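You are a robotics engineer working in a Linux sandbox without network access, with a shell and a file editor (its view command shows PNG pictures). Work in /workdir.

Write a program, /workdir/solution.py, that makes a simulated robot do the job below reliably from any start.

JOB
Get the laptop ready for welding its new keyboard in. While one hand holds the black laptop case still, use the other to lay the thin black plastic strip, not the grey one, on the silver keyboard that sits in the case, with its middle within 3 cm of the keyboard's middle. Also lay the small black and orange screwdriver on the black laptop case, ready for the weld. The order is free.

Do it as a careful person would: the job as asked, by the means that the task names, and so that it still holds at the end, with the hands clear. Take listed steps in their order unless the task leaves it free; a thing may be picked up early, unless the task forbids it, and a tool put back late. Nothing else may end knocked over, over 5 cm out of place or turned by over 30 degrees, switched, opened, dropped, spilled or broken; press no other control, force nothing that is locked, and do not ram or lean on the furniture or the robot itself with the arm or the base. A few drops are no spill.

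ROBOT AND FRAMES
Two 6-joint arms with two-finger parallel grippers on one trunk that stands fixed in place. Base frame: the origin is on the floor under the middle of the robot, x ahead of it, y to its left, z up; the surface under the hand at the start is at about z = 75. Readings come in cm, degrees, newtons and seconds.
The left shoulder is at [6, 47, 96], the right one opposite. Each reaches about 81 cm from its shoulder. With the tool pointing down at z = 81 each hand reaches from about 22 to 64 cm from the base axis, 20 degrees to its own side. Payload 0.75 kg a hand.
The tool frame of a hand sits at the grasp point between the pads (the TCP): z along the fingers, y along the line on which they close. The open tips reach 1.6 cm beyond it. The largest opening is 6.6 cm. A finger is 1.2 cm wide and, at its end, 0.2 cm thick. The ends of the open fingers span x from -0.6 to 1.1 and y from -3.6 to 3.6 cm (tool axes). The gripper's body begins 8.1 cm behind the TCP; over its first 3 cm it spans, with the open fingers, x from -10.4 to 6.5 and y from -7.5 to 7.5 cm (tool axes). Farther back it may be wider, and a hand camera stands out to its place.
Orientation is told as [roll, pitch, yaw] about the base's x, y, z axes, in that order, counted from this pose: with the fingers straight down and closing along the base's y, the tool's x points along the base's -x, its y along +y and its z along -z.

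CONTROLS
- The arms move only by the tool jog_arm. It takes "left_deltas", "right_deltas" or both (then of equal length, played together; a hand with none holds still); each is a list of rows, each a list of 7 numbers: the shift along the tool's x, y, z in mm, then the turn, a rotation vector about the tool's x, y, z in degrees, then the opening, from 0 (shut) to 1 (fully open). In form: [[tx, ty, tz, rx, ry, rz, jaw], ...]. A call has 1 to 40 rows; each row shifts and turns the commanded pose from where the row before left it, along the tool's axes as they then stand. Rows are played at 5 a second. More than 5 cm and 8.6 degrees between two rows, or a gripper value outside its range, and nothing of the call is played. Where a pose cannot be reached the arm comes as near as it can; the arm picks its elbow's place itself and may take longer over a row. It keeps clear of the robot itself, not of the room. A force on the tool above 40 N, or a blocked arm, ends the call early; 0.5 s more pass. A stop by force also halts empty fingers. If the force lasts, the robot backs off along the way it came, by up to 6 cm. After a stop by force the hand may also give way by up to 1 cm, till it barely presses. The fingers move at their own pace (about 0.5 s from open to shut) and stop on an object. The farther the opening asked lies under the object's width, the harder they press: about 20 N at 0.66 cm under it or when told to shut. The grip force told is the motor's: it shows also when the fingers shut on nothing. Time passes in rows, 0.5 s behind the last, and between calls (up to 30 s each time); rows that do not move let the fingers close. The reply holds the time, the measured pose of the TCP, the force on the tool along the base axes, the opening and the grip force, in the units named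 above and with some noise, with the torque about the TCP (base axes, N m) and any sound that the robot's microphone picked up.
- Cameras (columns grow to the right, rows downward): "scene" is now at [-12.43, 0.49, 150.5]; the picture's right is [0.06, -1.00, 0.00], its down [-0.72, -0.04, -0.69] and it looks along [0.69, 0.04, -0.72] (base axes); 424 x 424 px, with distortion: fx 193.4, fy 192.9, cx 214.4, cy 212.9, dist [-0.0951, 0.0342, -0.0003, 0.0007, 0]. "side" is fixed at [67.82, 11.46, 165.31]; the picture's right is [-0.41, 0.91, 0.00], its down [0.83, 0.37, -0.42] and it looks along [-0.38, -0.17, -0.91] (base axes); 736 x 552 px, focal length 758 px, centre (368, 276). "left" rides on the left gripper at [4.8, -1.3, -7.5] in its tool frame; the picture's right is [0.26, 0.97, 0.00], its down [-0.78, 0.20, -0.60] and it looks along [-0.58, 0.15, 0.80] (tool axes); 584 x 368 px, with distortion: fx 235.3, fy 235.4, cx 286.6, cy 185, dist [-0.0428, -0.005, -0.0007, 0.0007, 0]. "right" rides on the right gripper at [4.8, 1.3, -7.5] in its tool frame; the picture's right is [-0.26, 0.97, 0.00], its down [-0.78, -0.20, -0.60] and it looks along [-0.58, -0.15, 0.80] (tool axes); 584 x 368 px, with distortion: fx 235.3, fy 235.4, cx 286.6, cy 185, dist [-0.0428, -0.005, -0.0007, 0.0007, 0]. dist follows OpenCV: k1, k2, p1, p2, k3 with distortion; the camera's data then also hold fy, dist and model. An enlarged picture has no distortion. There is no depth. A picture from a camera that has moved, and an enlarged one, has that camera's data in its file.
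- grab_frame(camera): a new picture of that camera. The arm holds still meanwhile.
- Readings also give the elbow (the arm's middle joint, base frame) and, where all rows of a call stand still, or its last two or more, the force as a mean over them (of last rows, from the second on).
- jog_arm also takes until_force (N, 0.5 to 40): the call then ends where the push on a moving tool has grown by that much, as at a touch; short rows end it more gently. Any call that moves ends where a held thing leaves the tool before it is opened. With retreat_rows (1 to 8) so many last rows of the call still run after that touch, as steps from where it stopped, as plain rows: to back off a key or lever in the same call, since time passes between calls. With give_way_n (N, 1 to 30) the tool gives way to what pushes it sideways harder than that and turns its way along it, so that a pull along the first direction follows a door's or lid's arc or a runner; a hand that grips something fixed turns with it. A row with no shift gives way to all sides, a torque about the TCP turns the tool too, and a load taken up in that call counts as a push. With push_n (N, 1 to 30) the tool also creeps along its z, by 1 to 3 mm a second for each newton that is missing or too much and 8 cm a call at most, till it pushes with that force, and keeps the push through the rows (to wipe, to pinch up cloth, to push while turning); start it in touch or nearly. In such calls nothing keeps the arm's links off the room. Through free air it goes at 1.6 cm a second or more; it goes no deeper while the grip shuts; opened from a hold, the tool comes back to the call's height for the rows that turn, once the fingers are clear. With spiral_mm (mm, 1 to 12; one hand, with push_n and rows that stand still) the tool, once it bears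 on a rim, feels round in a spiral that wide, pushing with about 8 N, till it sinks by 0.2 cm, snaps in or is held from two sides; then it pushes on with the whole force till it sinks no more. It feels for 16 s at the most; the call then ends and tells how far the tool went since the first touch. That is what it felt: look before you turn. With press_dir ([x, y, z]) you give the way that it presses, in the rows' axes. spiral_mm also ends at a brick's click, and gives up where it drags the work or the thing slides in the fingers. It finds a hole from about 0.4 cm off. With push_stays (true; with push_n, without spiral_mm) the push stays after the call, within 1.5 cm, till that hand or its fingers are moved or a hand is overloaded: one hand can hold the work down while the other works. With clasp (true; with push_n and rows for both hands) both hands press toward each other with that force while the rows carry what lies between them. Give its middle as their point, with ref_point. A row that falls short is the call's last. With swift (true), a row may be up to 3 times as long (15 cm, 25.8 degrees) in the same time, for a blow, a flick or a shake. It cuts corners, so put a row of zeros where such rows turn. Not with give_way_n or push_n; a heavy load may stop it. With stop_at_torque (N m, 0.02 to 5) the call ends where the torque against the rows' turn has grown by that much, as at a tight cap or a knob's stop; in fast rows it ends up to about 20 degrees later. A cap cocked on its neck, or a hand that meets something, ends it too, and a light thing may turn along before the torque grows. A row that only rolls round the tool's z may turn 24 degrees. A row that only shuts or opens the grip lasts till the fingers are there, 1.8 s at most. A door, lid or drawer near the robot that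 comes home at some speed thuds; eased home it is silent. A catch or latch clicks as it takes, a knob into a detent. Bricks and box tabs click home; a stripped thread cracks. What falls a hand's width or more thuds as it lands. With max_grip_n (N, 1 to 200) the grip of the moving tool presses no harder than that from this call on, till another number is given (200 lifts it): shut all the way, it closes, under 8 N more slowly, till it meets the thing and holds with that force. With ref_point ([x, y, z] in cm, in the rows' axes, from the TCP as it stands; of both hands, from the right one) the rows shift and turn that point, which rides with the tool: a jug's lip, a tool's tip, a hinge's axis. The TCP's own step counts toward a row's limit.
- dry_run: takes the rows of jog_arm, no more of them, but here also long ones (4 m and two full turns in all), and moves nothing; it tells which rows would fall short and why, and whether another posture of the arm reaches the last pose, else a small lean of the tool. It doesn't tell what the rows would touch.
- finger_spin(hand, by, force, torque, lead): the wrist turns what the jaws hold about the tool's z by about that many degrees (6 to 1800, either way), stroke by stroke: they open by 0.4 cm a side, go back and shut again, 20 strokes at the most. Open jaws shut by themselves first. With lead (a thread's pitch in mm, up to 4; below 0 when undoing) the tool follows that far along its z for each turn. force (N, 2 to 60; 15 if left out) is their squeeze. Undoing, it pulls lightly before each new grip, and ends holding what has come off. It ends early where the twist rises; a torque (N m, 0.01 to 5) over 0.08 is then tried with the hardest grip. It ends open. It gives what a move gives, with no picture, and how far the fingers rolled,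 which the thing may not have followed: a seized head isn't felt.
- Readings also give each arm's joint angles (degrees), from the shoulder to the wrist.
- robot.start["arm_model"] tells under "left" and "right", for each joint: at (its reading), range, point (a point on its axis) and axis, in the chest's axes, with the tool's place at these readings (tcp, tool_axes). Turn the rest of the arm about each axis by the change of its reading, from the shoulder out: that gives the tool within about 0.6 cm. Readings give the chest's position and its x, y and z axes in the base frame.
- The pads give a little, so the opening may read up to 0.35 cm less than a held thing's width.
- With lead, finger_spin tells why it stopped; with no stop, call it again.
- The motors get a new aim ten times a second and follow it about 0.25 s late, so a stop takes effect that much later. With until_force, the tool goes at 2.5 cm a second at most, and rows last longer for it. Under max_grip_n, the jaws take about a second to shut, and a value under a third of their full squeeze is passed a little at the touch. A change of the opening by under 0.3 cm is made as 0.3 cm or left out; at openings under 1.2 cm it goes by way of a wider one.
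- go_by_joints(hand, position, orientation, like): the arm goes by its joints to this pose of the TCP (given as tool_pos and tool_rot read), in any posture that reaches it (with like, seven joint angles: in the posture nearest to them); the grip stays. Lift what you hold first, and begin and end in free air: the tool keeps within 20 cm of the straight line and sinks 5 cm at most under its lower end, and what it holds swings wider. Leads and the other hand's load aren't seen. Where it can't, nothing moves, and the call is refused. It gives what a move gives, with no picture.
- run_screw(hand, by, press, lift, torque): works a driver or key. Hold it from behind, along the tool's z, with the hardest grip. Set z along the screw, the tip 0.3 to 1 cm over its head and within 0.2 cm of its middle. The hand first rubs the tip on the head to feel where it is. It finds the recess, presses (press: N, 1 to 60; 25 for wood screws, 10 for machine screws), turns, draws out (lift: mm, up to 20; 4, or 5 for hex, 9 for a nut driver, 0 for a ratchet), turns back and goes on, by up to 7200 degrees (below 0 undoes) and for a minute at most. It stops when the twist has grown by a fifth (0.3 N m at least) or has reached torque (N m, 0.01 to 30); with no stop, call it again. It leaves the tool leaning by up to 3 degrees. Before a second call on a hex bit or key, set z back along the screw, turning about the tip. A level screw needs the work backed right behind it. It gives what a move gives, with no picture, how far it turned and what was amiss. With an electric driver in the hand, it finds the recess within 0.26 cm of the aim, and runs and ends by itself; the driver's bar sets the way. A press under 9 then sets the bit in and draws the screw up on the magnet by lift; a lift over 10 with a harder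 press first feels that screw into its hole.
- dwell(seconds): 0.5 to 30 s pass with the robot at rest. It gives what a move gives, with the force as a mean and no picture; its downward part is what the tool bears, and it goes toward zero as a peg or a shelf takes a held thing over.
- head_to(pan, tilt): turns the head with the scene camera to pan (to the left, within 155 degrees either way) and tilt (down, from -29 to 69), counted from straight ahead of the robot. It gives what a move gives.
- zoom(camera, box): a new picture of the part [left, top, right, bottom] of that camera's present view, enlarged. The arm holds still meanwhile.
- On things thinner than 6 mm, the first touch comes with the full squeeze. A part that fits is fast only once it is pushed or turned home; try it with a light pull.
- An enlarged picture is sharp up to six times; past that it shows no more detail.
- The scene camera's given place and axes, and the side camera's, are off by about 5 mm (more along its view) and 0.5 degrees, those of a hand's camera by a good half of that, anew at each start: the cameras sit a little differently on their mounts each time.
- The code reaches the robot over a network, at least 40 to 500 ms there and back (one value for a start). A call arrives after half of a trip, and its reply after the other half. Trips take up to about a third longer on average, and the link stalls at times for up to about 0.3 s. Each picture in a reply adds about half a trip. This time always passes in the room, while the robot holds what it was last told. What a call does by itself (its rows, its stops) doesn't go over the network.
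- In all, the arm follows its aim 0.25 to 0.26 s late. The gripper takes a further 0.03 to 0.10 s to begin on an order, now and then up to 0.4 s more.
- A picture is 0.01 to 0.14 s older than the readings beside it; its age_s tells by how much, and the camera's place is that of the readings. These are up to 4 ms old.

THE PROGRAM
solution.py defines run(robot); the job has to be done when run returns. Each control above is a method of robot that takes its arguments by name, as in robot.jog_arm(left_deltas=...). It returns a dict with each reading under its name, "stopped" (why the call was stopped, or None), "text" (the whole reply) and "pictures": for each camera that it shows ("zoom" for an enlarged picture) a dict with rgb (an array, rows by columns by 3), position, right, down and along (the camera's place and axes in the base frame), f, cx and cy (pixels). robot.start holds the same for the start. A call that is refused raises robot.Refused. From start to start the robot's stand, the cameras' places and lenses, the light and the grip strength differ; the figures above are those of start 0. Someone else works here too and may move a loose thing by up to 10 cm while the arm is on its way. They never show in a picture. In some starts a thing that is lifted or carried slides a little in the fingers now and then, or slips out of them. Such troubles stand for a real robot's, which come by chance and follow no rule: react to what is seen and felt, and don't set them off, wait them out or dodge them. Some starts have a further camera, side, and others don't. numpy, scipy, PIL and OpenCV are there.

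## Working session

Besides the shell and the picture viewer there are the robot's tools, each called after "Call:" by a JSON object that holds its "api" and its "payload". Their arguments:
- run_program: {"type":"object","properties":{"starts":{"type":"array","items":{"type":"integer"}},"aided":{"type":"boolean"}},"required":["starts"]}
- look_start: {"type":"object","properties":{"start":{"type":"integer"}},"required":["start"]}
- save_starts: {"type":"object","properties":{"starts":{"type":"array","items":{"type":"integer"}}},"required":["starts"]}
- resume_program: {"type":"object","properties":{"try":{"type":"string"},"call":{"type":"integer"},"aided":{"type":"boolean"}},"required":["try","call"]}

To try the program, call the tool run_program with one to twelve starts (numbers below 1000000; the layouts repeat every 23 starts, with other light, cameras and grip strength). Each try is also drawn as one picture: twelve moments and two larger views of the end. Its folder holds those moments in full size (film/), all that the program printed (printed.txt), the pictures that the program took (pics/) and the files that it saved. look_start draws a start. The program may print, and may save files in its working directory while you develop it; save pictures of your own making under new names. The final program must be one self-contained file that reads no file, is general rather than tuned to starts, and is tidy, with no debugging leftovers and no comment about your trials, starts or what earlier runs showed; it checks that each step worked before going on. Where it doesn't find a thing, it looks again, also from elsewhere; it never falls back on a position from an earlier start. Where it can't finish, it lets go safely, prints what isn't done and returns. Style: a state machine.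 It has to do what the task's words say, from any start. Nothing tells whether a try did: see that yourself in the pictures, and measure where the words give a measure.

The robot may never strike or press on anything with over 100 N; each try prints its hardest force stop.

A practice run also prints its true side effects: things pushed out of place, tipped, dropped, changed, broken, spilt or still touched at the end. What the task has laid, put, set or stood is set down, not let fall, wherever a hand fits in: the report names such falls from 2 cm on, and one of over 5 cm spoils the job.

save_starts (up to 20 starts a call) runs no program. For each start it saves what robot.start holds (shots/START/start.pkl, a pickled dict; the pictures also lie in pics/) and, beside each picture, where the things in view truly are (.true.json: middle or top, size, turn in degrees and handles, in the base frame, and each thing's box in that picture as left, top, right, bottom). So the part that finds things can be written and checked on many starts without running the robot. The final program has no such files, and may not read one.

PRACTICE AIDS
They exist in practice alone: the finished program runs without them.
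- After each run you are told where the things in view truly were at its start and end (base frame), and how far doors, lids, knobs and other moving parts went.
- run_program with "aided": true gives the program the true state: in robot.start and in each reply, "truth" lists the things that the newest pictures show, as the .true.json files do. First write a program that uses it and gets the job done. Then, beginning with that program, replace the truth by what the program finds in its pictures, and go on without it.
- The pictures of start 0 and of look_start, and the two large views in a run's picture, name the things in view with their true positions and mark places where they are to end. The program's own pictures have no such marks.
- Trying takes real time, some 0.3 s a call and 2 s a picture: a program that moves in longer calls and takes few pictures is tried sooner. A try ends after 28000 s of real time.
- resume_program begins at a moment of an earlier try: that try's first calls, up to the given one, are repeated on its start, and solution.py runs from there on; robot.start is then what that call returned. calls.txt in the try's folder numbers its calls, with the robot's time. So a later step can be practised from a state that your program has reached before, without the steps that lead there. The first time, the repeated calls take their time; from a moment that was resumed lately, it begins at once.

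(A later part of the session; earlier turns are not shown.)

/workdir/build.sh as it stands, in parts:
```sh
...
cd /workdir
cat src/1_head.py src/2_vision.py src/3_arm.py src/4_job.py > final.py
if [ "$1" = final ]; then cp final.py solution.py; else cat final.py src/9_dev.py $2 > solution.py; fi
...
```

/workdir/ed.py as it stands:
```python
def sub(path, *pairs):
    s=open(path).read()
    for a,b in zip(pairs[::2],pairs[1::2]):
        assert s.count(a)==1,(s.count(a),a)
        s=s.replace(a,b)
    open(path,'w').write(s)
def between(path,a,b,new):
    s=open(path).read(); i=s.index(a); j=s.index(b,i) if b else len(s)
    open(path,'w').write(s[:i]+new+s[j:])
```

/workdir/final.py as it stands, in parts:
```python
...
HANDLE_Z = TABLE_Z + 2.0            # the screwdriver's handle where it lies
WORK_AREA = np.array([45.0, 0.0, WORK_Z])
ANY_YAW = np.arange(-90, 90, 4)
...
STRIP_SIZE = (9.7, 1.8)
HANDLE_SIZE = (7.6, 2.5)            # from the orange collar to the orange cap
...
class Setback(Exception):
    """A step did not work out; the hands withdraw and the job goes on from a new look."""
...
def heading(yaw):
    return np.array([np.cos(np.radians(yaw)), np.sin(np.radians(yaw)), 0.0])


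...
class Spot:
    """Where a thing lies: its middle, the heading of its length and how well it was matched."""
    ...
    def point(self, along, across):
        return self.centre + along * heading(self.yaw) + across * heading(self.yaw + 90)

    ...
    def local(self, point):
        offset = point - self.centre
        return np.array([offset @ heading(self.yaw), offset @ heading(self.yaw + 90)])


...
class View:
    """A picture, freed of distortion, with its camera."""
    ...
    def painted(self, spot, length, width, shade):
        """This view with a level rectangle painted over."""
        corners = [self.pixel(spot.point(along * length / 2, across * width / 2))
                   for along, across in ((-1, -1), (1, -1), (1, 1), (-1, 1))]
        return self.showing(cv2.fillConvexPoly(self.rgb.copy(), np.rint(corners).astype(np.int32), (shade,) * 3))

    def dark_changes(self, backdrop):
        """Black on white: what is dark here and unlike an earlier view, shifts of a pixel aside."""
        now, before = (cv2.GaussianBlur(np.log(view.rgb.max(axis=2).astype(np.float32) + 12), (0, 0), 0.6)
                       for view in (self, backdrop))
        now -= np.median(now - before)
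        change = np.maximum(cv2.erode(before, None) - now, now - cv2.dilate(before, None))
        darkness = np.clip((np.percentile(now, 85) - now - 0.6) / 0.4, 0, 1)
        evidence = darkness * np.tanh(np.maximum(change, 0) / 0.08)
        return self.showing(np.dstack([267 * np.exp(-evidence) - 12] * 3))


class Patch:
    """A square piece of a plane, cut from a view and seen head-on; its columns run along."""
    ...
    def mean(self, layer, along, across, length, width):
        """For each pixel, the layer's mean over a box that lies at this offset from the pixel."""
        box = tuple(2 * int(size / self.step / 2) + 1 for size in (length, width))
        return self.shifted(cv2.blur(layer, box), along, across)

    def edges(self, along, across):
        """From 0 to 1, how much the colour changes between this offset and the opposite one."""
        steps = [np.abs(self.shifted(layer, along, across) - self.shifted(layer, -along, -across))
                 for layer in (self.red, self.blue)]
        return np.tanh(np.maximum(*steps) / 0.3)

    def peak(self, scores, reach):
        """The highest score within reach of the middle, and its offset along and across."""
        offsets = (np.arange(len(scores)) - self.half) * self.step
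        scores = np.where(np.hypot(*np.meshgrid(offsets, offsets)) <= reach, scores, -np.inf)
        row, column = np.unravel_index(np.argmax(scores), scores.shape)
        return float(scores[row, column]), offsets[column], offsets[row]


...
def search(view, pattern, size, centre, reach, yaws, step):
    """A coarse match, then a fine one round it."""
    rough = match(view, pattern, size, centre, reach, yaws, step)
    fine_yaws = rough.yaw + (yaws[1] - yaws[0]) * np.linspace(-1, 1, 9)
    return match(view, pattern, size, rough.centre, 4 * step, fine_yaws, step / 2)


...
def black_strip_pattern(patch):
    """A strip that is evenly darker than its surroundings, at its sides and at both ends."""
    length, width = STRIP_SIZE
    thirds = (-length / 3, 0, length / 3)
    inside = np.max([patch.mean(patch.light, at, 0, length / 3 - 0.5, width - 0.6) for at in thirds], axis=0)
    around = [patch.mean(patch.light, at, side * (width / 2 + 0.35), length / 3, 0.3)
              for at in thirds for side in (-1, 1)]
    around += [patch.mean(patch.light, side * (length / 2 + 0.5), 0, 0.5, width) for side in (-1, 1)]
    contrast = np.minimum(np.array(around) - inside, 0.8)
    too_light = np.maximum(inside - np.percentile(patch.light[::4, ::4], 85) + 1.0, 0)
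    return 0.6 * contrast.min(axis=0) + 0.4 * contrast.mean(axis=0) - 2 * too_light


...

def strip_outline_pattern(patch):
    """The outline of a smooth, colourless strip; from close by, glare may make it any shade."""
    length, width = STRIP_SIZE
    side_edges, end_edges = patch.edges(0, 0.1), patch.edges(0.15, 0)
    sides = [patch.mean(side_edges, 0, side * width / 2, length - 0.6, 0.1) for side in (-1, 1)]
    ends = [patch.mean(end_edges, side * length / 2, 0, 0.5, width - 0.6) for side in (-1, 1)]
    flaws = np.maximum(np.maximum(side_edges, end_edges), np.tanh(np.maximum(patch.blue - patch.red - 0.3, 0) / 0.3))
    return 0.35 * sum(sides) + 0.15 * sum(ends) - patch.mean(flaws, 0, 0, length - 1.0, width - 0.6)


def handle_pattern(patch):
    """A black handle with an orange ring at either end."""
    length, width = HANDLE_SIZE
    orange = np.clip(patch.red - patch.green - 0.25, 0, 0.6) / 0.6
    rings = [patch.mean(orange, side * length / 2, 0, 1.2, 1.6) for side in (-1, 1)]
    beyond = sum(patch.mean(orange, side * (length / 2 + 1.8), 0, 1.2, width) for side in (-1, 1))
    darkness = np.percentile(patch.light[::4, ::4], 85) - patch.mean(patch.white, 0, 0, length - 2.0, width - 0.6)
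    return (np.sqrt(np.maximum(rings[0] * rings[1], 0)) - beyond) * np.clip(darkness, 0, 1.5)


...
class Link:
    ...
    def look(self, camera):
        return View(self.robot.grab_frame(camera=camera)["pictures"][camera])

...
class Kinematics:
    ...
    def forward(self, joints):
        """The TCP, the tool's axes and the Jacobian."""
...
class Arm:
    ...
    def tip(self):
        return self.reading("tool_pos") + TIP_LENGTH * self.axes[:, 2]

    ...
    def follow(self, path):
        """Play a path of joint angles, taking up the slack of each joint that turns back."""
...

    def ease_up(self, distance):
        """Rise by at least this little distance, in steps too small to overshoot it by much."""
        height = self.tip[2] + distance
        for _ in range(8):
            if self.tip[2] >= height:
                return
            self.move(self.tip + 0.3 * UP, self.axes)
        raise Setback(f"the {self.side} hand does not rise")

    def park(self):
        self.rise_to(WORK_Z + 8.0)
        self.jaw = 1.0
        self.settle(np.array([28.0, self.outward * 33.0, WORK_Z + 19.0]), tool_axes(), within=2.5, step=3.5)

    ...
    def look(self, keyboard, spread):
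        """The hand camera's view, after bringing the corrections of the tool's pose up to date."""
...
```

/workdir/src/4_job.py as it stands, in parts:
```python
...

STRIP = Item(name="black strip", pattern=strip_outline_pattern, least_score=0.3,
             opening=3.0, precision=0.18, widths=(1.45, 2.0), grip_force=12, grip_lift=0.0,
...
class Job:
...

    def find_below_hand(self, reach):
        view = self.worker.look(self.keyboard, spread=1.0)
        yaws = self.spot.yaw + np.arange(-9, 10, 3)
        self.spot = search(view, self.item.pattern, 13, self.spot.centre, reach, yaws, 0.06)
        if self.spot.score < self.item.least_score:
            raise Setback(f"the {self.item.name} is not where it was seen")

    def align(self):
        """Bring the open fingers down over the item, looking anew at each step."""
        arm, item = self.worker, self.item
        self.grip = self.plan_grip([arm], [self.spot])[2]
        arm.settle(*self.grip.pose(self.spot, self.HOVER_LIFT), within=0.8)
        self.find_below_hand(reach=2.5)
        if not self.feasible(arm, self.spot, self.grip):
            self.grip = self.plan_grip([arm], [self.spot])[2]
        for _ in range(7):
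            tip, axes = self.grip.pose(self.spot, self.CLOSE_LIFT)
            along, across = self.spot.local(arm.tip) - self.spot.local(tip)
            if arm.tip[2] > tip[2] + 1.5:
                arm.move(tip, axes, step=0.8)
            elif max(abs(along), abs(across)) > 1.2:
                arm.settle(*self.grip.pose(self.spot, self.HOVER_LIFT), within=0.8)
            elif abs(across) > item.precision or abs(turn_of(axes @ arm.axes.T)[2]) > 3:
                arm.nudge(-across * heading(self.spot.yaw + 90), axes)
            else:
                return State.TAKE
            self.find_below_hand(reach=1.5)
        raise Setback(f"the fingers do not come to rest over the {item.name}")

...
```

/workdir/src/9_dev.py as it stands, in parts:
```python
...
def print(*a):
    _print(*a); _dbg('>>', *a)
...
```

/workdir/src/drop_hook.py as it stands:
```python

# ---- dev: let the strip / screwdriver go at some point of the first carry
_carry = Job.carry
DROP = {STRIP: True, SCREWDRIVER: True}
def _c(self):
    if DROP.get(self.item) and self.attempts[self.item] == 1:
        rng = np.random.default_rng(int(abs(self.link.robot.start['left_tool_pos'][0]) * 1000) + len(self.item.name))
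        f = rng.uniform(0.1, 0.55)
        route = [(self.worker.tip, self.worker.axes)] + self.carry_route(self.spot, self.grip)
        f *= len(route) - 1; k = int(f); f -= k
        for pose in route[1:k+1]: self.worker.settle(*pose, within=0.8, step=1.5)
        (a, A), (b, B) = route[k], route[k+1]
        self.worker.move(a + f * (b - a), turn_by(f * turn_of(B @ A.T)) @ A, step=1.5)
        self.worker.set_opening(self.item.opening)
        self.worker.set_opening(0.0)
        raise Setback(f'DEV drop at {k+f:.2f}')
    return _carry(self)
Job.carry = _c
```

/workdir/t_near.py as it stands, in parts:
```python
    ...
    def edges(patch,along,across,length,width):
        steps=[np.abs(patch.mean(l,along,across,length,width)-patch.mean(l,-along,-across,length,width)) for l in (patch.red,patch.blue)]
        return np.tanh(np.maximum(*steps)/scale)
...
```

View /workdir/v/a.png

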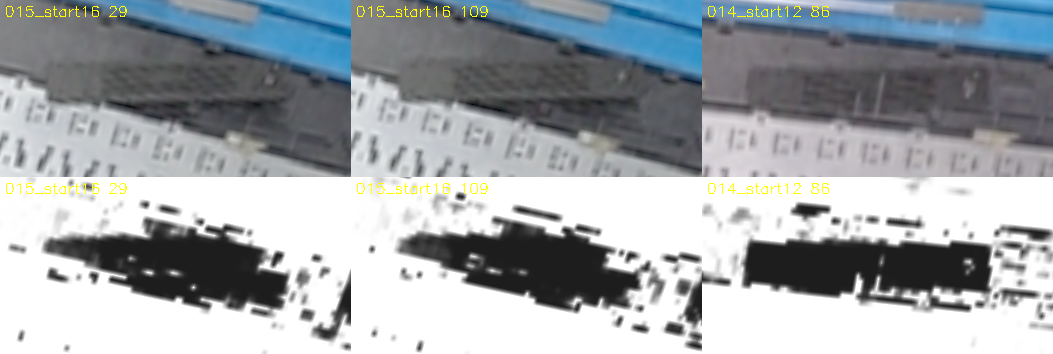

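```bash
cd /workdir && cat > /tmp/t3.py <<'E'
import sys,pickle,glob; sys.path.insert(0,'/workdir')
from final import *
def level(v,s,L=8,W=1.0):
    p=Patch(v,s.centre,heading(s.yaw),heading(s.yaw+90),41,0.15); h=p.half
    return [float(p.mean(p.light,a,0,2.7,W)[h,h]-np.percentile(p.light[::4,::4],85)) for a in (-3.2,0,3.2)]
V=[]
for r in sorted(glob.glob('runs/008*')):
    L=pickle.load(open(r+'/log.pkl','rb')); z=[c for c in L if c['cam']=='scene' and c['box'] is not None]
    if z: V.append((r,View(z[0]['pic'])))
for r in sorted(glob.glob('runs/01[45]*')):
    st,L=pickle.load(open(r+'/log.pkl','rb')); V.append((r,View(L[2]['r']['pictures']['zoom'])))
for r,v in V:
    kb=search(v, keyboard_pattern, 36, WORK_AREA, 25, np.arange(-180, 180, 5), 0.4)
    s=search(v,black_strip_pattern,12,kb.point(2.5,-12),2,np.arange(62,86,4),0.15)
    g=Spot(s.centre+[6,-1,0],s.yaw+9)
    print(r[5:],'s %.2f black'%s.score,np.round(level(v,s),2),'grey',np.round(level(v,g),2),'mat',np.round(level(v,Spot(kb.point(-10,-13.3),90),W=0.6)[1],2))
E
python /tmp/t3.py; grep -B12 'does not rise' runs/015_start17/out.txt | grep -v aim | cut -c1-130;  grep -B14 'TAKE: jog' runs/015_start14/out.txt | grep -v 'E=' | cut -c1-130
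```

```text
008_start0 s 0.71 black [-1.15 -1.36 -1.17] grey [-0.38 -0.51 -0.49] mat 0.04
008_start1 s 0.77 black [-1.22 -1.44 -1.29] grey [-0.39 -0.52 -0.51] mat 0.0
008_start2 s 0.80 black [-1.19 -1.41 -1.37] grey [-0.6  -0.53 -0.56] mat -0.09
008_start3 s 0.79 black [-1.16 -1.38 -1.31] grey [-0.43 -0.5  -0.51] mat 0.08
008_start4 s 0.80 black [-1.25 -1.45 -1.26] grey [-0.52 -0.54 -0.51] mat 0.07
008_start5 s 0.73 black [-1.15 -1.39 -1.23] grey [-0.35 -0.51 -0.51] mat 0.03
008_start6 s 0.78 black [-1.21 -1.42 -1.25] grey [-0.48 -0.54 -0.51] mat 0.04
008_start7 s 0.80 black [-1.21 -1.44 -1.38] grey [-0.5  -0.53 -0.55] mat 0.05
008_start8 s 0.71 black [-1.1  -1.36 -1.21] grey [-0.38 -0.49 -0.48] mat 0.05
008_start9 s 0.80 black [-1.24 -1.47 -1.41] grey [-0.56 -0.55 -0.55] mat 0.12
014_start10 s 0.80 black [-1.25 -1.45 -1.29] grey [-0.51 -0.54 -0.51] mat 0.03
014_start11 s 0.63 black [-1.09 -1.33 -1.25] grey [-0.39 -0.49 -0.5 ] mat -0.01
014_start12 s 0.80 black [-1.32 -1.52 -1.3 ] grey [-0.61 -0.57 -0.54] mat 0.08
014_start13 s 0.79 black [-1.21 -1.4  -1.29] grey [-0.46 -0.53 -0.52] mat 0.02
015_start12 s 0.80 black [-1.32 -1.52 -1.3 ] grey [-0.61 -0.57 -0.54] mat 0.08
015_start14 s 0.67 black [-1.04 -1.27 -1.17] grey [-0.34 -0.45 -0.45] mat 0.07
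015_start15 s 0.72 black [-1.16 -1.4  -1.32] grey [-0.48 -0.52 -0.52] mat -0.03
015_start16 s 0.79 black [-1.15 -1.38 -1.24] grey [-0.38 -0.49 -0.49] mat 0.06
015_start17 s 0.72 black [-1.09 -1.33 -1.19] grey [-0.37 -0.49 -0.47] mat 0.06
#74 t=143.8 follow<move<_m r n=1 p=[55.92, -14.44, 77.1] r=[0.8, 17.0, -98.0] F=[13.3, 8.0, -0.1] w=4.46  
#75 t=144.6 follow<move<_m r n=1 p=[55.81, -14.49, 77.11] r=[0.4, 16.7, -98.1] F=[13.1, 7.4, -1.2] w=4.49  
#76 t=145.5 follow<move<_m r n=1 p=[55.74, -14.52, 77.24] r=[0.2, 16.5, -97.6] F=[1.2, 0.6, -2.4] w=4.56  
#77 t=146.3 follow<move<_m r n=1 p=[55.76, -14.53, 77.25] r=[0.3, 16.5, -97.6] F=[0.9, 0.0, -4.7] w=4.56  
#78 t=147.1 follow<move<_m r n=1 p=[55.67, -14.56, 77.25] r=[0.0, 16.3, -97.5] F=[5.9, 4.5, -6.8] w=4.56  
#79 t=148.1 follow<move<_m r n=1 p=[55.54, -14.69, 77.25] r=[-0.3, 16.0, -97.7] F=[2.5, 1.1, -7.6] w=4.56  
>> TAKE: the right hand does not rise
   handle_pattern [39.03  0.87 77.  ] yaw=87.2 s=0.25
#84 t=168.4 press_down<take<<module> l n=18 p=[38.97, 1.05, 77.57] r=[2.2, 6.9, 90.9] F=[-3.6, 5.4, 7.8] w=4.62 {'push_n': 2} 
#85 t=172.6 press_down<take<<module> l n=18 p=[38.97, 1.05, 77.57] r=[2.2, 6.9, 90.9] F=[-3.9, 5.1, 8.3] w=4.62 {'push_n': 2} 
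#86 t=173.4 follow<move<_m l n=1 p=[38.79, 1.22, 77.59] r=[2.7, 6.4, 90.8] F=[13.5, -15.8, -6.2] w=4.59  
      aim [38.96  0.92 76.28] miss [-0.19  0.18 -0.28] [ 0.5  0.5 -0.1]
#87 t=174.2 follow<move<_m l n=1 p=[38.63, 1.32, 77.58] r=[2.8, 6.3, 90.9] F=[16.8, -20.6, -6.3] w=4.59  
      aim [38.77  1.11 76.29] miss [-0.16  0.1  -0.31] [0.1 0.1 0.1]
#88 t=174.9 follow<move<_m l n=1 p=[38.52, 1.37, 77.64] r=[2.9, 6.0, 90.8] F=[9.5, -11.0, -8.5] w=4.59  
      aim [38.61  1.21 76.28] miss [-0.11  0.06 -0.24] [ 0.3  0.1 -0.1]
#89 t=175.7 follow<move<_m l n=1 p=[38.46, 1.41, 77.92] r=[3.0, 5.9, 90.8] F=[8.0, -9.4, -9.4] w=4.59  
      aim [38.49  1.27 76.34] miss [-0.06  0.04 -0.02] [ 0.1  0.1 -0. ]
#90 t=177.5 set_opening<take<<module> l n=3 p=[38.46, 1.38, 77.99] r=[3.1, 5.9, 90.8] F=[1.1, -2.0, -1.6] w=2.22 {'max_grip_n': 20
#91 t=179.5 follow<move<_m l n=2 p=[38.93, 0.88, 80.46] r=[2.1, 6.6, 90.7] F=[-2.1, 2.6, 1.2] w=0.0  stopped in row 2 (left hand):
>> TAKE: jog_arm was stopped: stopped in row 2 (left hand): the held thing left the tool; the commanded pose is now the measured o
```

```bash
cd /workdir && python - <<'E'
from ed import *
between('src/3_arm.py','    def ease_up(self','    def park(self','''    def ease_up(self, distance):
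        """Rise by this little distance: only the shoulder turns, in small steps, until it has broken free."""
        height = self.tip[2] + distance
        step = 0.25 / self.kinematics.forward(self.joints)[2][2, 1] * np.eye(6)[1]
        for _ in range(20):
            if self.tip[2] >= height:
                return
            self.follow([self.joints, self.joints + step])
        raise Setback(f"the {self.side} hand does not rise")

''')
sub('src/2_vision.py',
'np.percentile(patch.light[::4, ::4], 85) + 1.0, 0)','np.percentile(patch.light[::4, ::4], 85) + 0.8, 0)',
'- now - 0.6) / 0.4, 0, 1)','- now - 0.25) / 0.3, 0, 1)')
between('src/2_vision.py','    def edges(self','    def peak(','''    def steps(self, along, across, length=0.0, width=0.0):
        """How much the colour changes between a box at this offset and one at the opposite offset."""
        return np.maximum(*(np.abs(self.mean(layer, along, across, length, width)
                                   - self.mean(layer, -along, -across, length, width))
                            for layer in (self.red, self.blue)))

''')
between('src/2_vision.py','def strip_outline_pattern','def handle_pattern','''def strip_outline_pattern(patch):
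    """The outline of a smooth, colourless strip; from close by, glare may make it any shade."""
    length, width = STRIP_SIZE
    side_edges = np.tanh(patch.steps(0, 0.1, length=1.2) / 0.1)
    end_edges = np.tanh(patch.steps(0.12, 0, width=0.8) / 0.1)
    sides = [patch.mean(side_edges, 0, side * width / 2, length - 1.2, 0.1) for side in (-1, 1)]
    ends = [patch.mean(end_edges, side * length / 2, 0, 0.4, width - 0.8) for side in (-1, 1)]
    flaws = np.max([patch.steps(0, 0.1), patch.steps(0.15, 0), np.maximum(patch.blue - patch.red - 0.3, 0)], axis=0)
    inside = patch.mean(np.tanh(flaws / 0.3) + 0.3 * side_edges, 0, 0, length - 1.0, width - 0.6)
    return 0.35 * np.minimum(*sides) + 0.175 * sum(sides) + 0.15 * sum(ends) - inside


''')
sub('src/4_job.py',
'pattern=strip_outline_pattern, least_score=0.3','pattern=strip_outline_pattern, least_score=0.26',
'''    def find_below_hand(self, reach):
        view = self.worker.look(self.keyboard, spread=1.0)
        yaws = self.spot.yaw + np.arange(-9, 10, 3)
''','''    def find_below_hand(self, reach, turn):
        """Find the item anew, within so many cm and degrees of where it is thought to lie."""
        view = self.worker.look(self.keyboard, spread=1.0)
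        yaws = self.spot.yaw + np.arange(-turn, turn + 1, 3)
''',
'self.find_below_hand(reach=2.5)','self.find_below_hand(reach=2.5, turn=15)',
'self.find_below_hand(reach=1.5)','self.find_below_hand(reach=1.5, turn=6)')
E
./build.sh dev src/drop_hook.py; python t_near.py "[]"; cat > t_far.py <<'E'
import sys,pickle; sys.path.insert(0,'/workdir')
from final import *
from multiprocessing import Pool
cv2.setNumThreads(1)
D=pickle.load(open('/tmp/far.pkl','rb'))
def job(i):
    d=D[i]; v=d['view']; kb=d['keyboard']
    sd=search(v, handle_pattern, 13, np.r_[kb.centre[:2], HANDLE_Z], 40, ANY_YAW, 0.15)
    ch=v.dark_changes(d['back']).painted(sd, HANDLE_SIZE[0] + 3, HANDLE_SIZE[1] + 2, 255)
    s=search(ch, dark_bar_pattern, 15, kb.centre, 35, ANY_YAW, 0.15)
    s2=search(ch.painted(s,12,4,255), dark_bar_pattern, 15, kb.centre, 35, ANY_YAW, 0.3)
    return s.score,*d['true'].local(s.centre),(s.yaw-d['true'].yaw+90)%180-90,s2.score
if __name__=='__main__':
    idx=[i for i,d in enumerate(D) if not(d['run']=='014_start12' and d['n']>170)]
    with Pool() as P: R=np.array(P.map(job,idx))
    print('pos',np.sort(R[:,0])[[0,1,3,6,10,25]].round(2),'second',np.sort(R[:,4])[::-1][[0,1,3,6]].round(2))
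    for j in np.where((abs(R[:,1])>0.7)|(abs(R[:,2])>0.5)|(abs(R[:,3])>4))[0]: print(D[idx[j]]['run'],D[idx[j]]['n'],R[j].round(2))
E
python t_far.py
```

```text
old 49 bad [('5_start16', 120)] pos [0.31 0.32 0.33 0.35 0.36 0.43] neg [0.47 0.38 0.35 0.31]
pos [0.44 0.6  0.63 0.65 0.67 0.79] second [0.49 0.37 0.35 0.31]
014_start10 33 [ 0.44 -0.04 -0.06 -6.    0.13]
014_start13 29 [ 0.6  -0.88  0.73 14.    0.32]
015_start15 29 [ 0.66 -0.19 -0.38 17.    0.2 ]
015_start16 29 [ 0.67 -0.32 -0.11  6.    0.12]
015_start16 45 [ 0.64 -0.38 -0.09  7.    0.16]
015_start16 61 [ 0.67 -0.2  -0.03  6.    0.19]
015_start16 77 [ 0.67 -0.35 -0.04  6.    0.22]
015_start16 93 [ 0.64 -0.41 -0.04  5.    0.24]
015_start16 109 [ 0.63 -0.41 -0.21  8.    0.23]
015_start16 125 [ 0.65 -0.22 -0.13 13.    0.19]
015_start16 145 [ 0.65 -0.22 -0.1  12.    0.28]
015_start16 169 [ 0.65 -0.24 -0.03  7.    0.37]
```

```bash
cd /workdir && ls && cat build.sh && wc -l src/*.py && cat src/1_head.py
```

```text
a2.py
a3.py
an1.py
an2.py
an3.py
an4.py
an5.py
an6.py
an7.py
build.sh
ed.py
exp.py
far.py
final.py
kin0.py
lib0.py
near.py
pics
runs
sheet.py
shots
show.sh
solution.py
src
start0
summ.py
t_far.py
t_near.py
t_reg.py
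t_vis.py
t_vis2.py
t_vis3.py
util_truth.py
v
vis0.py
#!/bin/bash
cd /workdir
cat src/1_head.py src/2_vision.py src/3_arm.py src/4_job.py > final.py
if [ "$1" = final ]; then cp final.py solution.py; else cat final.py src/9_dev.py $2 > solution.py; fi
python -c "import solution"
   88 src/1_head.py
  241 src/2_vision.py
  238 src/3_arm.py
  381 src/4_job.py
   53 src/9_dev.py
   18 src/drop_hook.py
 1019 total
"""Get the laptop ready for welding its keyboard in.

One hand holds the case down while the other lays the black strip on the middle of the
keyboard; then the screwdriver is laid on the case's palm rest.  The scene camera finds the
things and checks the results; the hand cameras guide each grip.

Lengths are in cm and angles in degrees, in the base frame unless a comment says otherwise.
"""
from copy import copy
from dataclasses import dataclass, replace
from enum import Enum, auto
from itertools import product
from typing import Callable

import cv2
import numpy as np
from scipy.optimize import least_squares
from scipy.spatial.transform import Rotation

UP = np.array([0.0, 0.0, 1.0])
TOOL_DOWN = np.diag([-1.0, 1.0, -1.0])
TABLE_Z = 75.0
WORK_Z = TABLE_Z + 0.7              # the mat's ridges, the keyboard and the inside of the case
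HANDLE_Z = TABLE_Z + 2.0            # the screwdriver's handle where it lies
WORK_AREA = np.array([45.0, 0.0, WORK_Z])
ANY_YAW = np.arange(-90, 90, 4)

KEYBOARD_SIZE = (31.0, 13.0)
KEYBOARD_COVERED = 0.8              # by the case, on the side away from the palm rest
MAT_REACH = 25.0                    # how far the mat extends from the keyboard's middle
STRIP_SIZE = (9.7, 1.8)
HANDLE_SIZE = (7.6, 2.5)            # from the orange collar to the orange cap
TIP_LENGTH = 1.6                    # from the TCP to the fingertips
TIP_WIDTH = 1.1
FULL_OPENING = 6.6
# Points on the gripper's body, in the tool's axes, and the corner (x, z) of the robot's own platform.
HAND_OUTLINE = np.array(list(product((-10.4, -5.0, 0.0, 6.5), (-7.5, 0.0, 7.5), (-8.1, -11.1))))
PLATFORM_CORNER = np.array([18.3, 83.8])


class Setback(Exception):
    """A step did not work out; the hands withdraw and the job goes on from a new look."""


# ---------------------------------------------------------------- geometry

def heading(yaw):
    return np.array([np.cos(np.radians(yaw)), np.sin(np.radians(yaw)), 0.0])


def turn_by(rotation_vector):
    return Rotation.from_rotvec(rotation_vector, degrees=True).as_matrix()


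def turn_of(matrix):
    return Rotation.from_matrix(matrix).as_rotvec(degrees=True)


def angle_between(axes, other_axes):
    return float(np.linalg.norm(turn_of(axes @ other_axes.T)))


def tool_axes(roll=0.0, pitch=0.0, yaw=0.0):
    return Rotation.from_euler("xyz", [roll, pitch, yaw], degrees=True).as_matrix() @ TOOL_DOWN


def level_distance(a, b):
    return float(np.linalg.norm((a - b)[:2]))


@dataclass
class Spot:
    """Where a thing lies: its middle, the heading of its length and how well it was matched."""
    centre: np.ndarray
    yaw: float
    score: float = 0.0

    def point(self, along, across):
        return self.centre + along * heading(self.yaw) + across * heading(self.yaw + 90)

    def shifted(self, shift):
        return replace(self, centre=self.centre + shift)

    def local(self, point):
        offset = point - self.centre
        return np.array([offset @ heading(self.yaw), offset @ heading(self.yaw + 90)])
```

```bash
cd /workdir && cat src/2_vision.py
```

```text
# ---------------------------------------------------------------- vision

class View:
    """A picture, freed of distortion, with its camera."""

    def __init__(self, picture):
        self.place = np.array(picture["position"], float)
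        axes = np.column_stack([picture["right"], picture["down"], picture["along"]])
        self.axes = Rotation.from_matrix(axes).as_matrix()
        self.lens = np.array([[picture["f"], 0, picture["cx"]],
                              [0, picture.get("fy", picture["f"]), picture["cy"]], [0, 0, 1.0]])
        self.rgb = np.ascontiguousarray(picture["rgb"])
        if np.any(picture.get("dist", 0)):
            self.rgb = cv2.undistort(self.rgb, self.lens, np.array(picture["dist"], float))

    def pixel(self, point):
        image = self.lens @ self.axes.T @ (point - self.place)
        return image[:2] / image[2]

    def rays(self, pixels):
        rays = np.column_stack([pixels, np.ones(len(pixels))]) @ np.linalg.inv(self.lens).T @ self.axes.T
        return rays / np.linalg.norm(rays, axis=1, keepdims=True)

    def turn_about(self, turn, pivot):
        self.place = pivot + turn @ (self.place - pivot)
        self.axes = turn @ self.axes

    def showing(self, rgb):
        view = copy(self)
        view.rgb = rgb
        return view

    def painted(self, spot, length, width, shade):
        """This view with a level rectangle painted over."""
        corners = [self.pixel(spot.point(along * length / 2, across * width / 2))
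                   for along, across in ((-1, -1), (1, -1), (1, 1), (-1, 1))]
        return self.showing(cv2.fillConvexPoly(self.rgb.copy(), np.rint(corners).astype(np.int32), (shade,) * 3))

    def dark_changes(self, backdrop):
        """Black on white: what is dark here and unlike an earlier view, shifts of a pixel aside."""
        now, before = (cv2.GaussianBlur(np.log(view.rgb.max(axis=2).astype(np.float32) + 12), (0, 0), 0.6)
                       for view in (self, backdrop))
        now -= np.median(now - before)
        change = np.maximum(cv2.erode(before, None) - now, now - cv2.dilate(before, None))
        darkness = np.clip((np.percentile(now, 85) - now - 0.25) / 0.3, 0, 1)
        evidence = darkness * np.tanh(np.maximum(change, 0) / 0.08)
        return self.showing(np.dstack([267 * np.exp(-evidence) - 12] * 3))


class Patch:
    """A square piece of a plane, cut from a view and seen head-on; its columns run along."""

    def __init__(self, view, origin, along, across, half, step):
        self.step, self.half = step, int(round(half / step))
        corner = origin - self.half * step * (along + across)
        to_picture = view.lens @ view.axes.T @ np.column_stack([along * step, across * step, corner - view.place])
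        rgb = cv2.warpPerspective(view.rgb, to_picture, (2 * self.half + 1,) * 2, borderValue=(128,) * 3,
                                  flags=cv2.INTER_LINEAR | cv2.WARP_INVERSE_MAP)
        self.red, self.green, self.blue = cv2.split(np.log(rgb.astype(np.float32) + 12))
        self.light = np.maximum(np.maximum(self.red, self.green), self.blue)
        self.white = np.minimum(np.minimum(self.red, self.green), self.blue)

    def shifted(self, layer, along, across):
        shift = np.array([[1, 0, along / self.step], [0, 1, across / self.step]])
        return cv2.warpAffine(layer, shift, layer.shape, borderMode=cv2.BORDER_REPLICATE,
                              flags=cv2.INTER_LINEAR | cv2.WARP_INVERSE_MAP)

    def mean(self, layer, along, across, length, width):
        """For each pixel, the layer's mean over a box that lies at this offset from the pixel."""
        box = tuple(2 * int(size / self.step / 2) + 1 for size in (length, width))
        return self.shifted(cv2.blur(layer, box), along, across)

    def steps(self, along, across, length=0.0, width=0.0):
        """How much the colour changes between a box at this offset and one at the opposite offset."""
        return np.maximum(*(np.abs(self.mean(layer, along, across, length, width)
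                                   - self.mean(layer, -along, -across, length, width))
                            for layer in (self.red, self.blue)))

    def peak(self, scores, reach):
        """The highest score within reach of the middle, and its offset along and across."""
        offsets = (np.arange(len(scores)) - self.half) * self.step
        scores = np.where(np.hypot(*np.meshgrid(offsets, offsets)) <= reach, scores, -np.inf)
        row, column = np.unravel_index(np.argmax(scores), scores.shape)
        return float(scores[row, column]), offsets[column], offsets[row]


def match(view, pattern, size, centre, reach, yaws, step):
    """The best place for a level pattern of about this size within reach of a point."""
    spots = []
    for yaw in yaws:
        patch = Patch(view, centre, heading(yaw), heading(yaw + 90), reach + size / 2, step)
        score, along, across = patch.peak(pattern(patch), reach)
        spots.append(Spot(Spot(centre, yaw).point(along, across), float(yaw), score))
    return max(spots, key=lambda spot: spot.score)


def search(view, pattern, size, centre, reach, yaws, step):
    """A coarse match, then a fine one round it."""
    rough = match(view, pattern, size, centre, reach, yaws, step)
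    fine_yaws = rough.yaw + (yaws[1] - yaws[0]) * np.linspace(-1, 1, 9)
    return match(view, pattern, size, rough.centre, 4 * step, fine_yaws, step / 2)


def keyboard_pattern(patch):
    """A silver rectangle in a black frame, with the palm rest on the pattern's left."""
    length, width = KEYBOARD_SIZE[0], KEYBOARD_SIZE[1] - KEYBOARD_COVERED
    middle = KEYBOARD_COVERED / 2
    rim = 0
    for side in (-1, 1):
        rim += patch.mean(patch.white, 0, middle + side * (width / 2 - 0.6), length, 1.2)
        rim -= patch.mean(patch.light, 0, middle + side * (width / 2 + 0.6), length, 1.2)
        rim += patch.mean(patch.white, side * (length / 2 - 0.6), middle, 1.2, width)
        rim -= patch.mean(patch.light, side * (length / 2 + 0.6), middle, 1.2, width)
    palm_rest = patch.mean(2 * patch.light - patch.white, 0, middle + width / 2 + 3.5, length, 6.0)
    return 0.8 * rim / 4 + 0.2 * (patch.mean(patch.white, 0, middle, length, width) - palm_rest)


def black_strip_pattern(patch):
    """A strip that is evenly darker than its surroundings, at its sides and at both ends."""
    length, width = STRIP_SIZE
    thirds = (-length / 3, 0, length / 3)
    inside = np.max([patch.mean(patch.light, at, 0, length / 3 - 0.5, width - 0.6) for at in thirds], axis=0)
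    around = [patch.mean(patch.light, at, side * (width / 2 + 0.35), length / 3, 0.3)
              for at in thirds for side in (-1, 1)]
    around += [patch.mean(patch.light, side * (length / 2 + 0.5), 0, 0.5, width) for side in (-1, 1)]
    contrast = np.minimum(np.array(around) - inside, 0.8)
    too_light = np.maximum(inside - np.percentile(patch.light[::4, ::4], 85) + 0.8, 0)
    return 0.6 * contrast.min(axis=0) + 0.4 * contrast.mean(axis=0) - 2 * too_light


def dark_bar_pattern(patch):
    """A bar of the strip's size that is dark in whole or in part, and goes on to neither side nor end."""
    length, width = STRIP_SIZE
    sides = [patch.mean(patch.light, 0, side * (width / 2 + 0.8), length, 0.8) for side in (-1, 1)]
    ends = [patch.mean(patch.light, side * (length / 2 + 1.2), 0, 1.4, width) for side in (-1, 1)]
    return np.min(sides + ends, axis=0) - patch.mean(patch.light, 0, 0, length, width)


def strip_outline_pattern(patch):
    """The outline of a smooth, colourless strip; from close by, glare may make it any shade."""
    length, width = STRIP_SIZE
    side_edges = np.tanh(patch.steps(0, 0.1, length=1.2) / 0.1)
    end_edges = np.tanh(patch.steps(0.12, 0, width=0.8) / 0.1)
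    sides = [patch.mean(side_edges, 0, side * width / 2, length - 1.2, 0.1) for side in (-1, 1)]
    ends = [patch.mean(end_edges, side * length / 2, 0, 0.4, width - 0.8) for side in (-1, 1)]
    flaws = np.max([patch.steps(0, 0.1), patch.steps(0.15, 0), np.maximum(patch.blue - patch.red - 0.3, 0)], axis=0)
    inside = patch.mean(np.tanh(flaws / 0.3) + 0.3 * side_edges, 0, 0, length - 1.0, width - 0.6)
    return 0.35 * np.minimum(*sides) + 0.175 * sum(sides) + 0.15 * sum(ends) - inside


def handle_pattern(patch):
    """A black handle with an orange ring at either end."""
    length, width = HANDLE_SIZE
    orange = np.clip(patch.red - patch.green - 0.25, 0, 0.6) / 0.6
    rings = [patch.mean(orange, side * length / 2, 0, 1.2, 1.6) for side in (-1, 1)]
    beyond = sum(patch.mean(orange, side * (length / 2 + 1.8), 0, 1.2, width) for side in (-1, 1))
    darkness = np.percentile(patch.light[::4, ::4], 85) - patch.mean(patch.white, 0, 0, length - 2.0, width - 0.6)
    return (np.sqrt(np.maximum(rings[0] * rings[1], 0)) - beyond) * np.clip(darkness, 0, 1.5)


def case_shift(reference, view, keyboard, reach):
    """How far the case appears shifted in a view against a reference view, and how well the two agree."""
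    def edge_directions(source, half):
        patch = Patch(source, keyboard.centre, heading(keyboard.yaw), heading(keyboard.yaw + 90), half, 0.1)
        fields = []
        for layer in (patch.red, patch.blue):
            slopes = np.array(np.gradient(cv2.GaussianBlur(layer, (0, 0), 2.0)))
            fields += list(slopes / np.sqrt((slopes ** 2).sum(axis=0) + 0.03 ** 2))
        return np.dstack(fields).astype(np.float32)

    half = KEYBOARD_SIZE[0] / 2 + 2.5
    case = edge_directions(reference, half)[int((half - KEYBOARD_SIZE[1] / 2 - 2.5) / 0.1):]
    surroundings = edge_directions(view, half + reach)
    surroundings = surroundings[-len(case) - 2 * round(reach / 0.1):]
    _, score, _, (column, row) = cv2.minMaxLoc(cv2.matchTemplate(surroundings, case, cv2.TM_CCORR_NORMED))
    return keyboard.point(0.1 * column - reach, 0.1 * row - reach) - keyboard.centre, score


def orientation_error(view, keyboard, spread):
    """The turn that makes the straight edges in view run level, along or across the keyboard.

    The joints' readings miss a hand's true orientation by several degrees; the edges of the
    keyboard, the case and the mat round it show by how much.  Spread is how large the turn is
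    expected to be; what the edges leave open is taken as no turn.
    """
    shades = (255 * (view.rgb[..., 2] / 255) ** 0.6).astype(np.uint8)
    segments = cv2.createLineSegmentDetector(cv2.LSD_REFINE_STD).detect(shades)[0]
    if segments is None:
        return np.eye(3)
    segments = segments.reshape(-1, 4)
    starts, ends = view.rays(segments[:, :2]), view.rays(segments[:, 2:])
    middles, spans = starts + ends, starts - ends
    lengths = np.linalg.norm(segments[:, :2] - segments[:, 2:], axis=1)
    on_table = view.place + middles * (WORK_Z - view.place[2]) / np.minimum(middles[:, 2:], -0.01)
    usable = (lengths > 15) & (np.abs(keyboard.local(on_table)).max(axis=0) < MAT_REACH)
    middles, spans, lengths = middles[usable], spans[usable], lengths[usable]
    grid = np.array([heading(keyboard.yaw), heading(keyboard.yaw + 90)])

    def misses(rotation_vector):
        """In pixels, how far each edge's ends lie off the nearer direction of the grid."""
        normals = np.cross(middles[None], (grid @ turn_by(rotation_vector))[:, None])
        normals /= np.linalg.norm(normals, axis=2, keepdims=True)
        along, across = (normals * spans).sum(axis=2) * view.lens[0, 0] / 2
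        return np.where(np.abs(along) < np.abs(across), along, across)

    def support(rotation_vector):
        fitting = np.exp(-0.5 * (misses(rotation_vector) / (0.4 + 0.008 * lengths)) ** 2)
        return lengths @ fitting * (1 - 0.01 * rotation_vector @ rotation_vector / spread ** 2)

    steps = spread * np.linspace(-2, 2, 13)
    best = max(np.stack(np.meshgrid(steps, steps, steps), axis=-1).reshape(-1, 3), key=support)
    for scale in (0.6, 0.4, 0.3):
        best = least_squares(lambda vector: np.r_[np.tanh(misses(vector) / scale), vector / spread], best).x
    return turn_by(best)


def fingertip_offset(view, tcp, axes, opening):
    """How far from their nominal place the fingertips appear, along the tool's x and y.

    Each tip shows as a dark wedge: a straight inner edge and a front edge that slopes back.
    Gives None where the tips do not stand out.
    """
    patch = Patch(view, tcp + TIP_LENGTH * axes[:, 2], axes[:, 0], axes[:, 1], opening / 2 + 3.0, 0.025)

    def step_up(along, across, out_along, out_across, length, width):
        outside = patch.mean(patch.light, along + out_along, across + out_across, length, width)
        inside = patch.mean(patch.light, along - out_along, across - out_across, length, width)
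        return np.tanh(outside - inside)

    fits = []
    for gap in opening * np.linspace(0.94, 1.06, 5):
        scores = 0
        for side in (-1, 1):
            scores += step_up(0, side * gap / 2, 0, -side * 0.06, TIP_WIDTH - 0.2, 0.08) / 4
            for out in (0.3, 0.6, 0.9, 1.2):
                scores += step_up(TIP_WIDTH / 2 - 0.42 * out, side * (gap / 2 + out), 0.12, 0, 0.12, 0.2) / 16
        fits.append(patch.peak(scores, 1.1))
    score, along, across = max(fits)
    return np.array([along, across, 0.0]) if score > 0.35 else None
```

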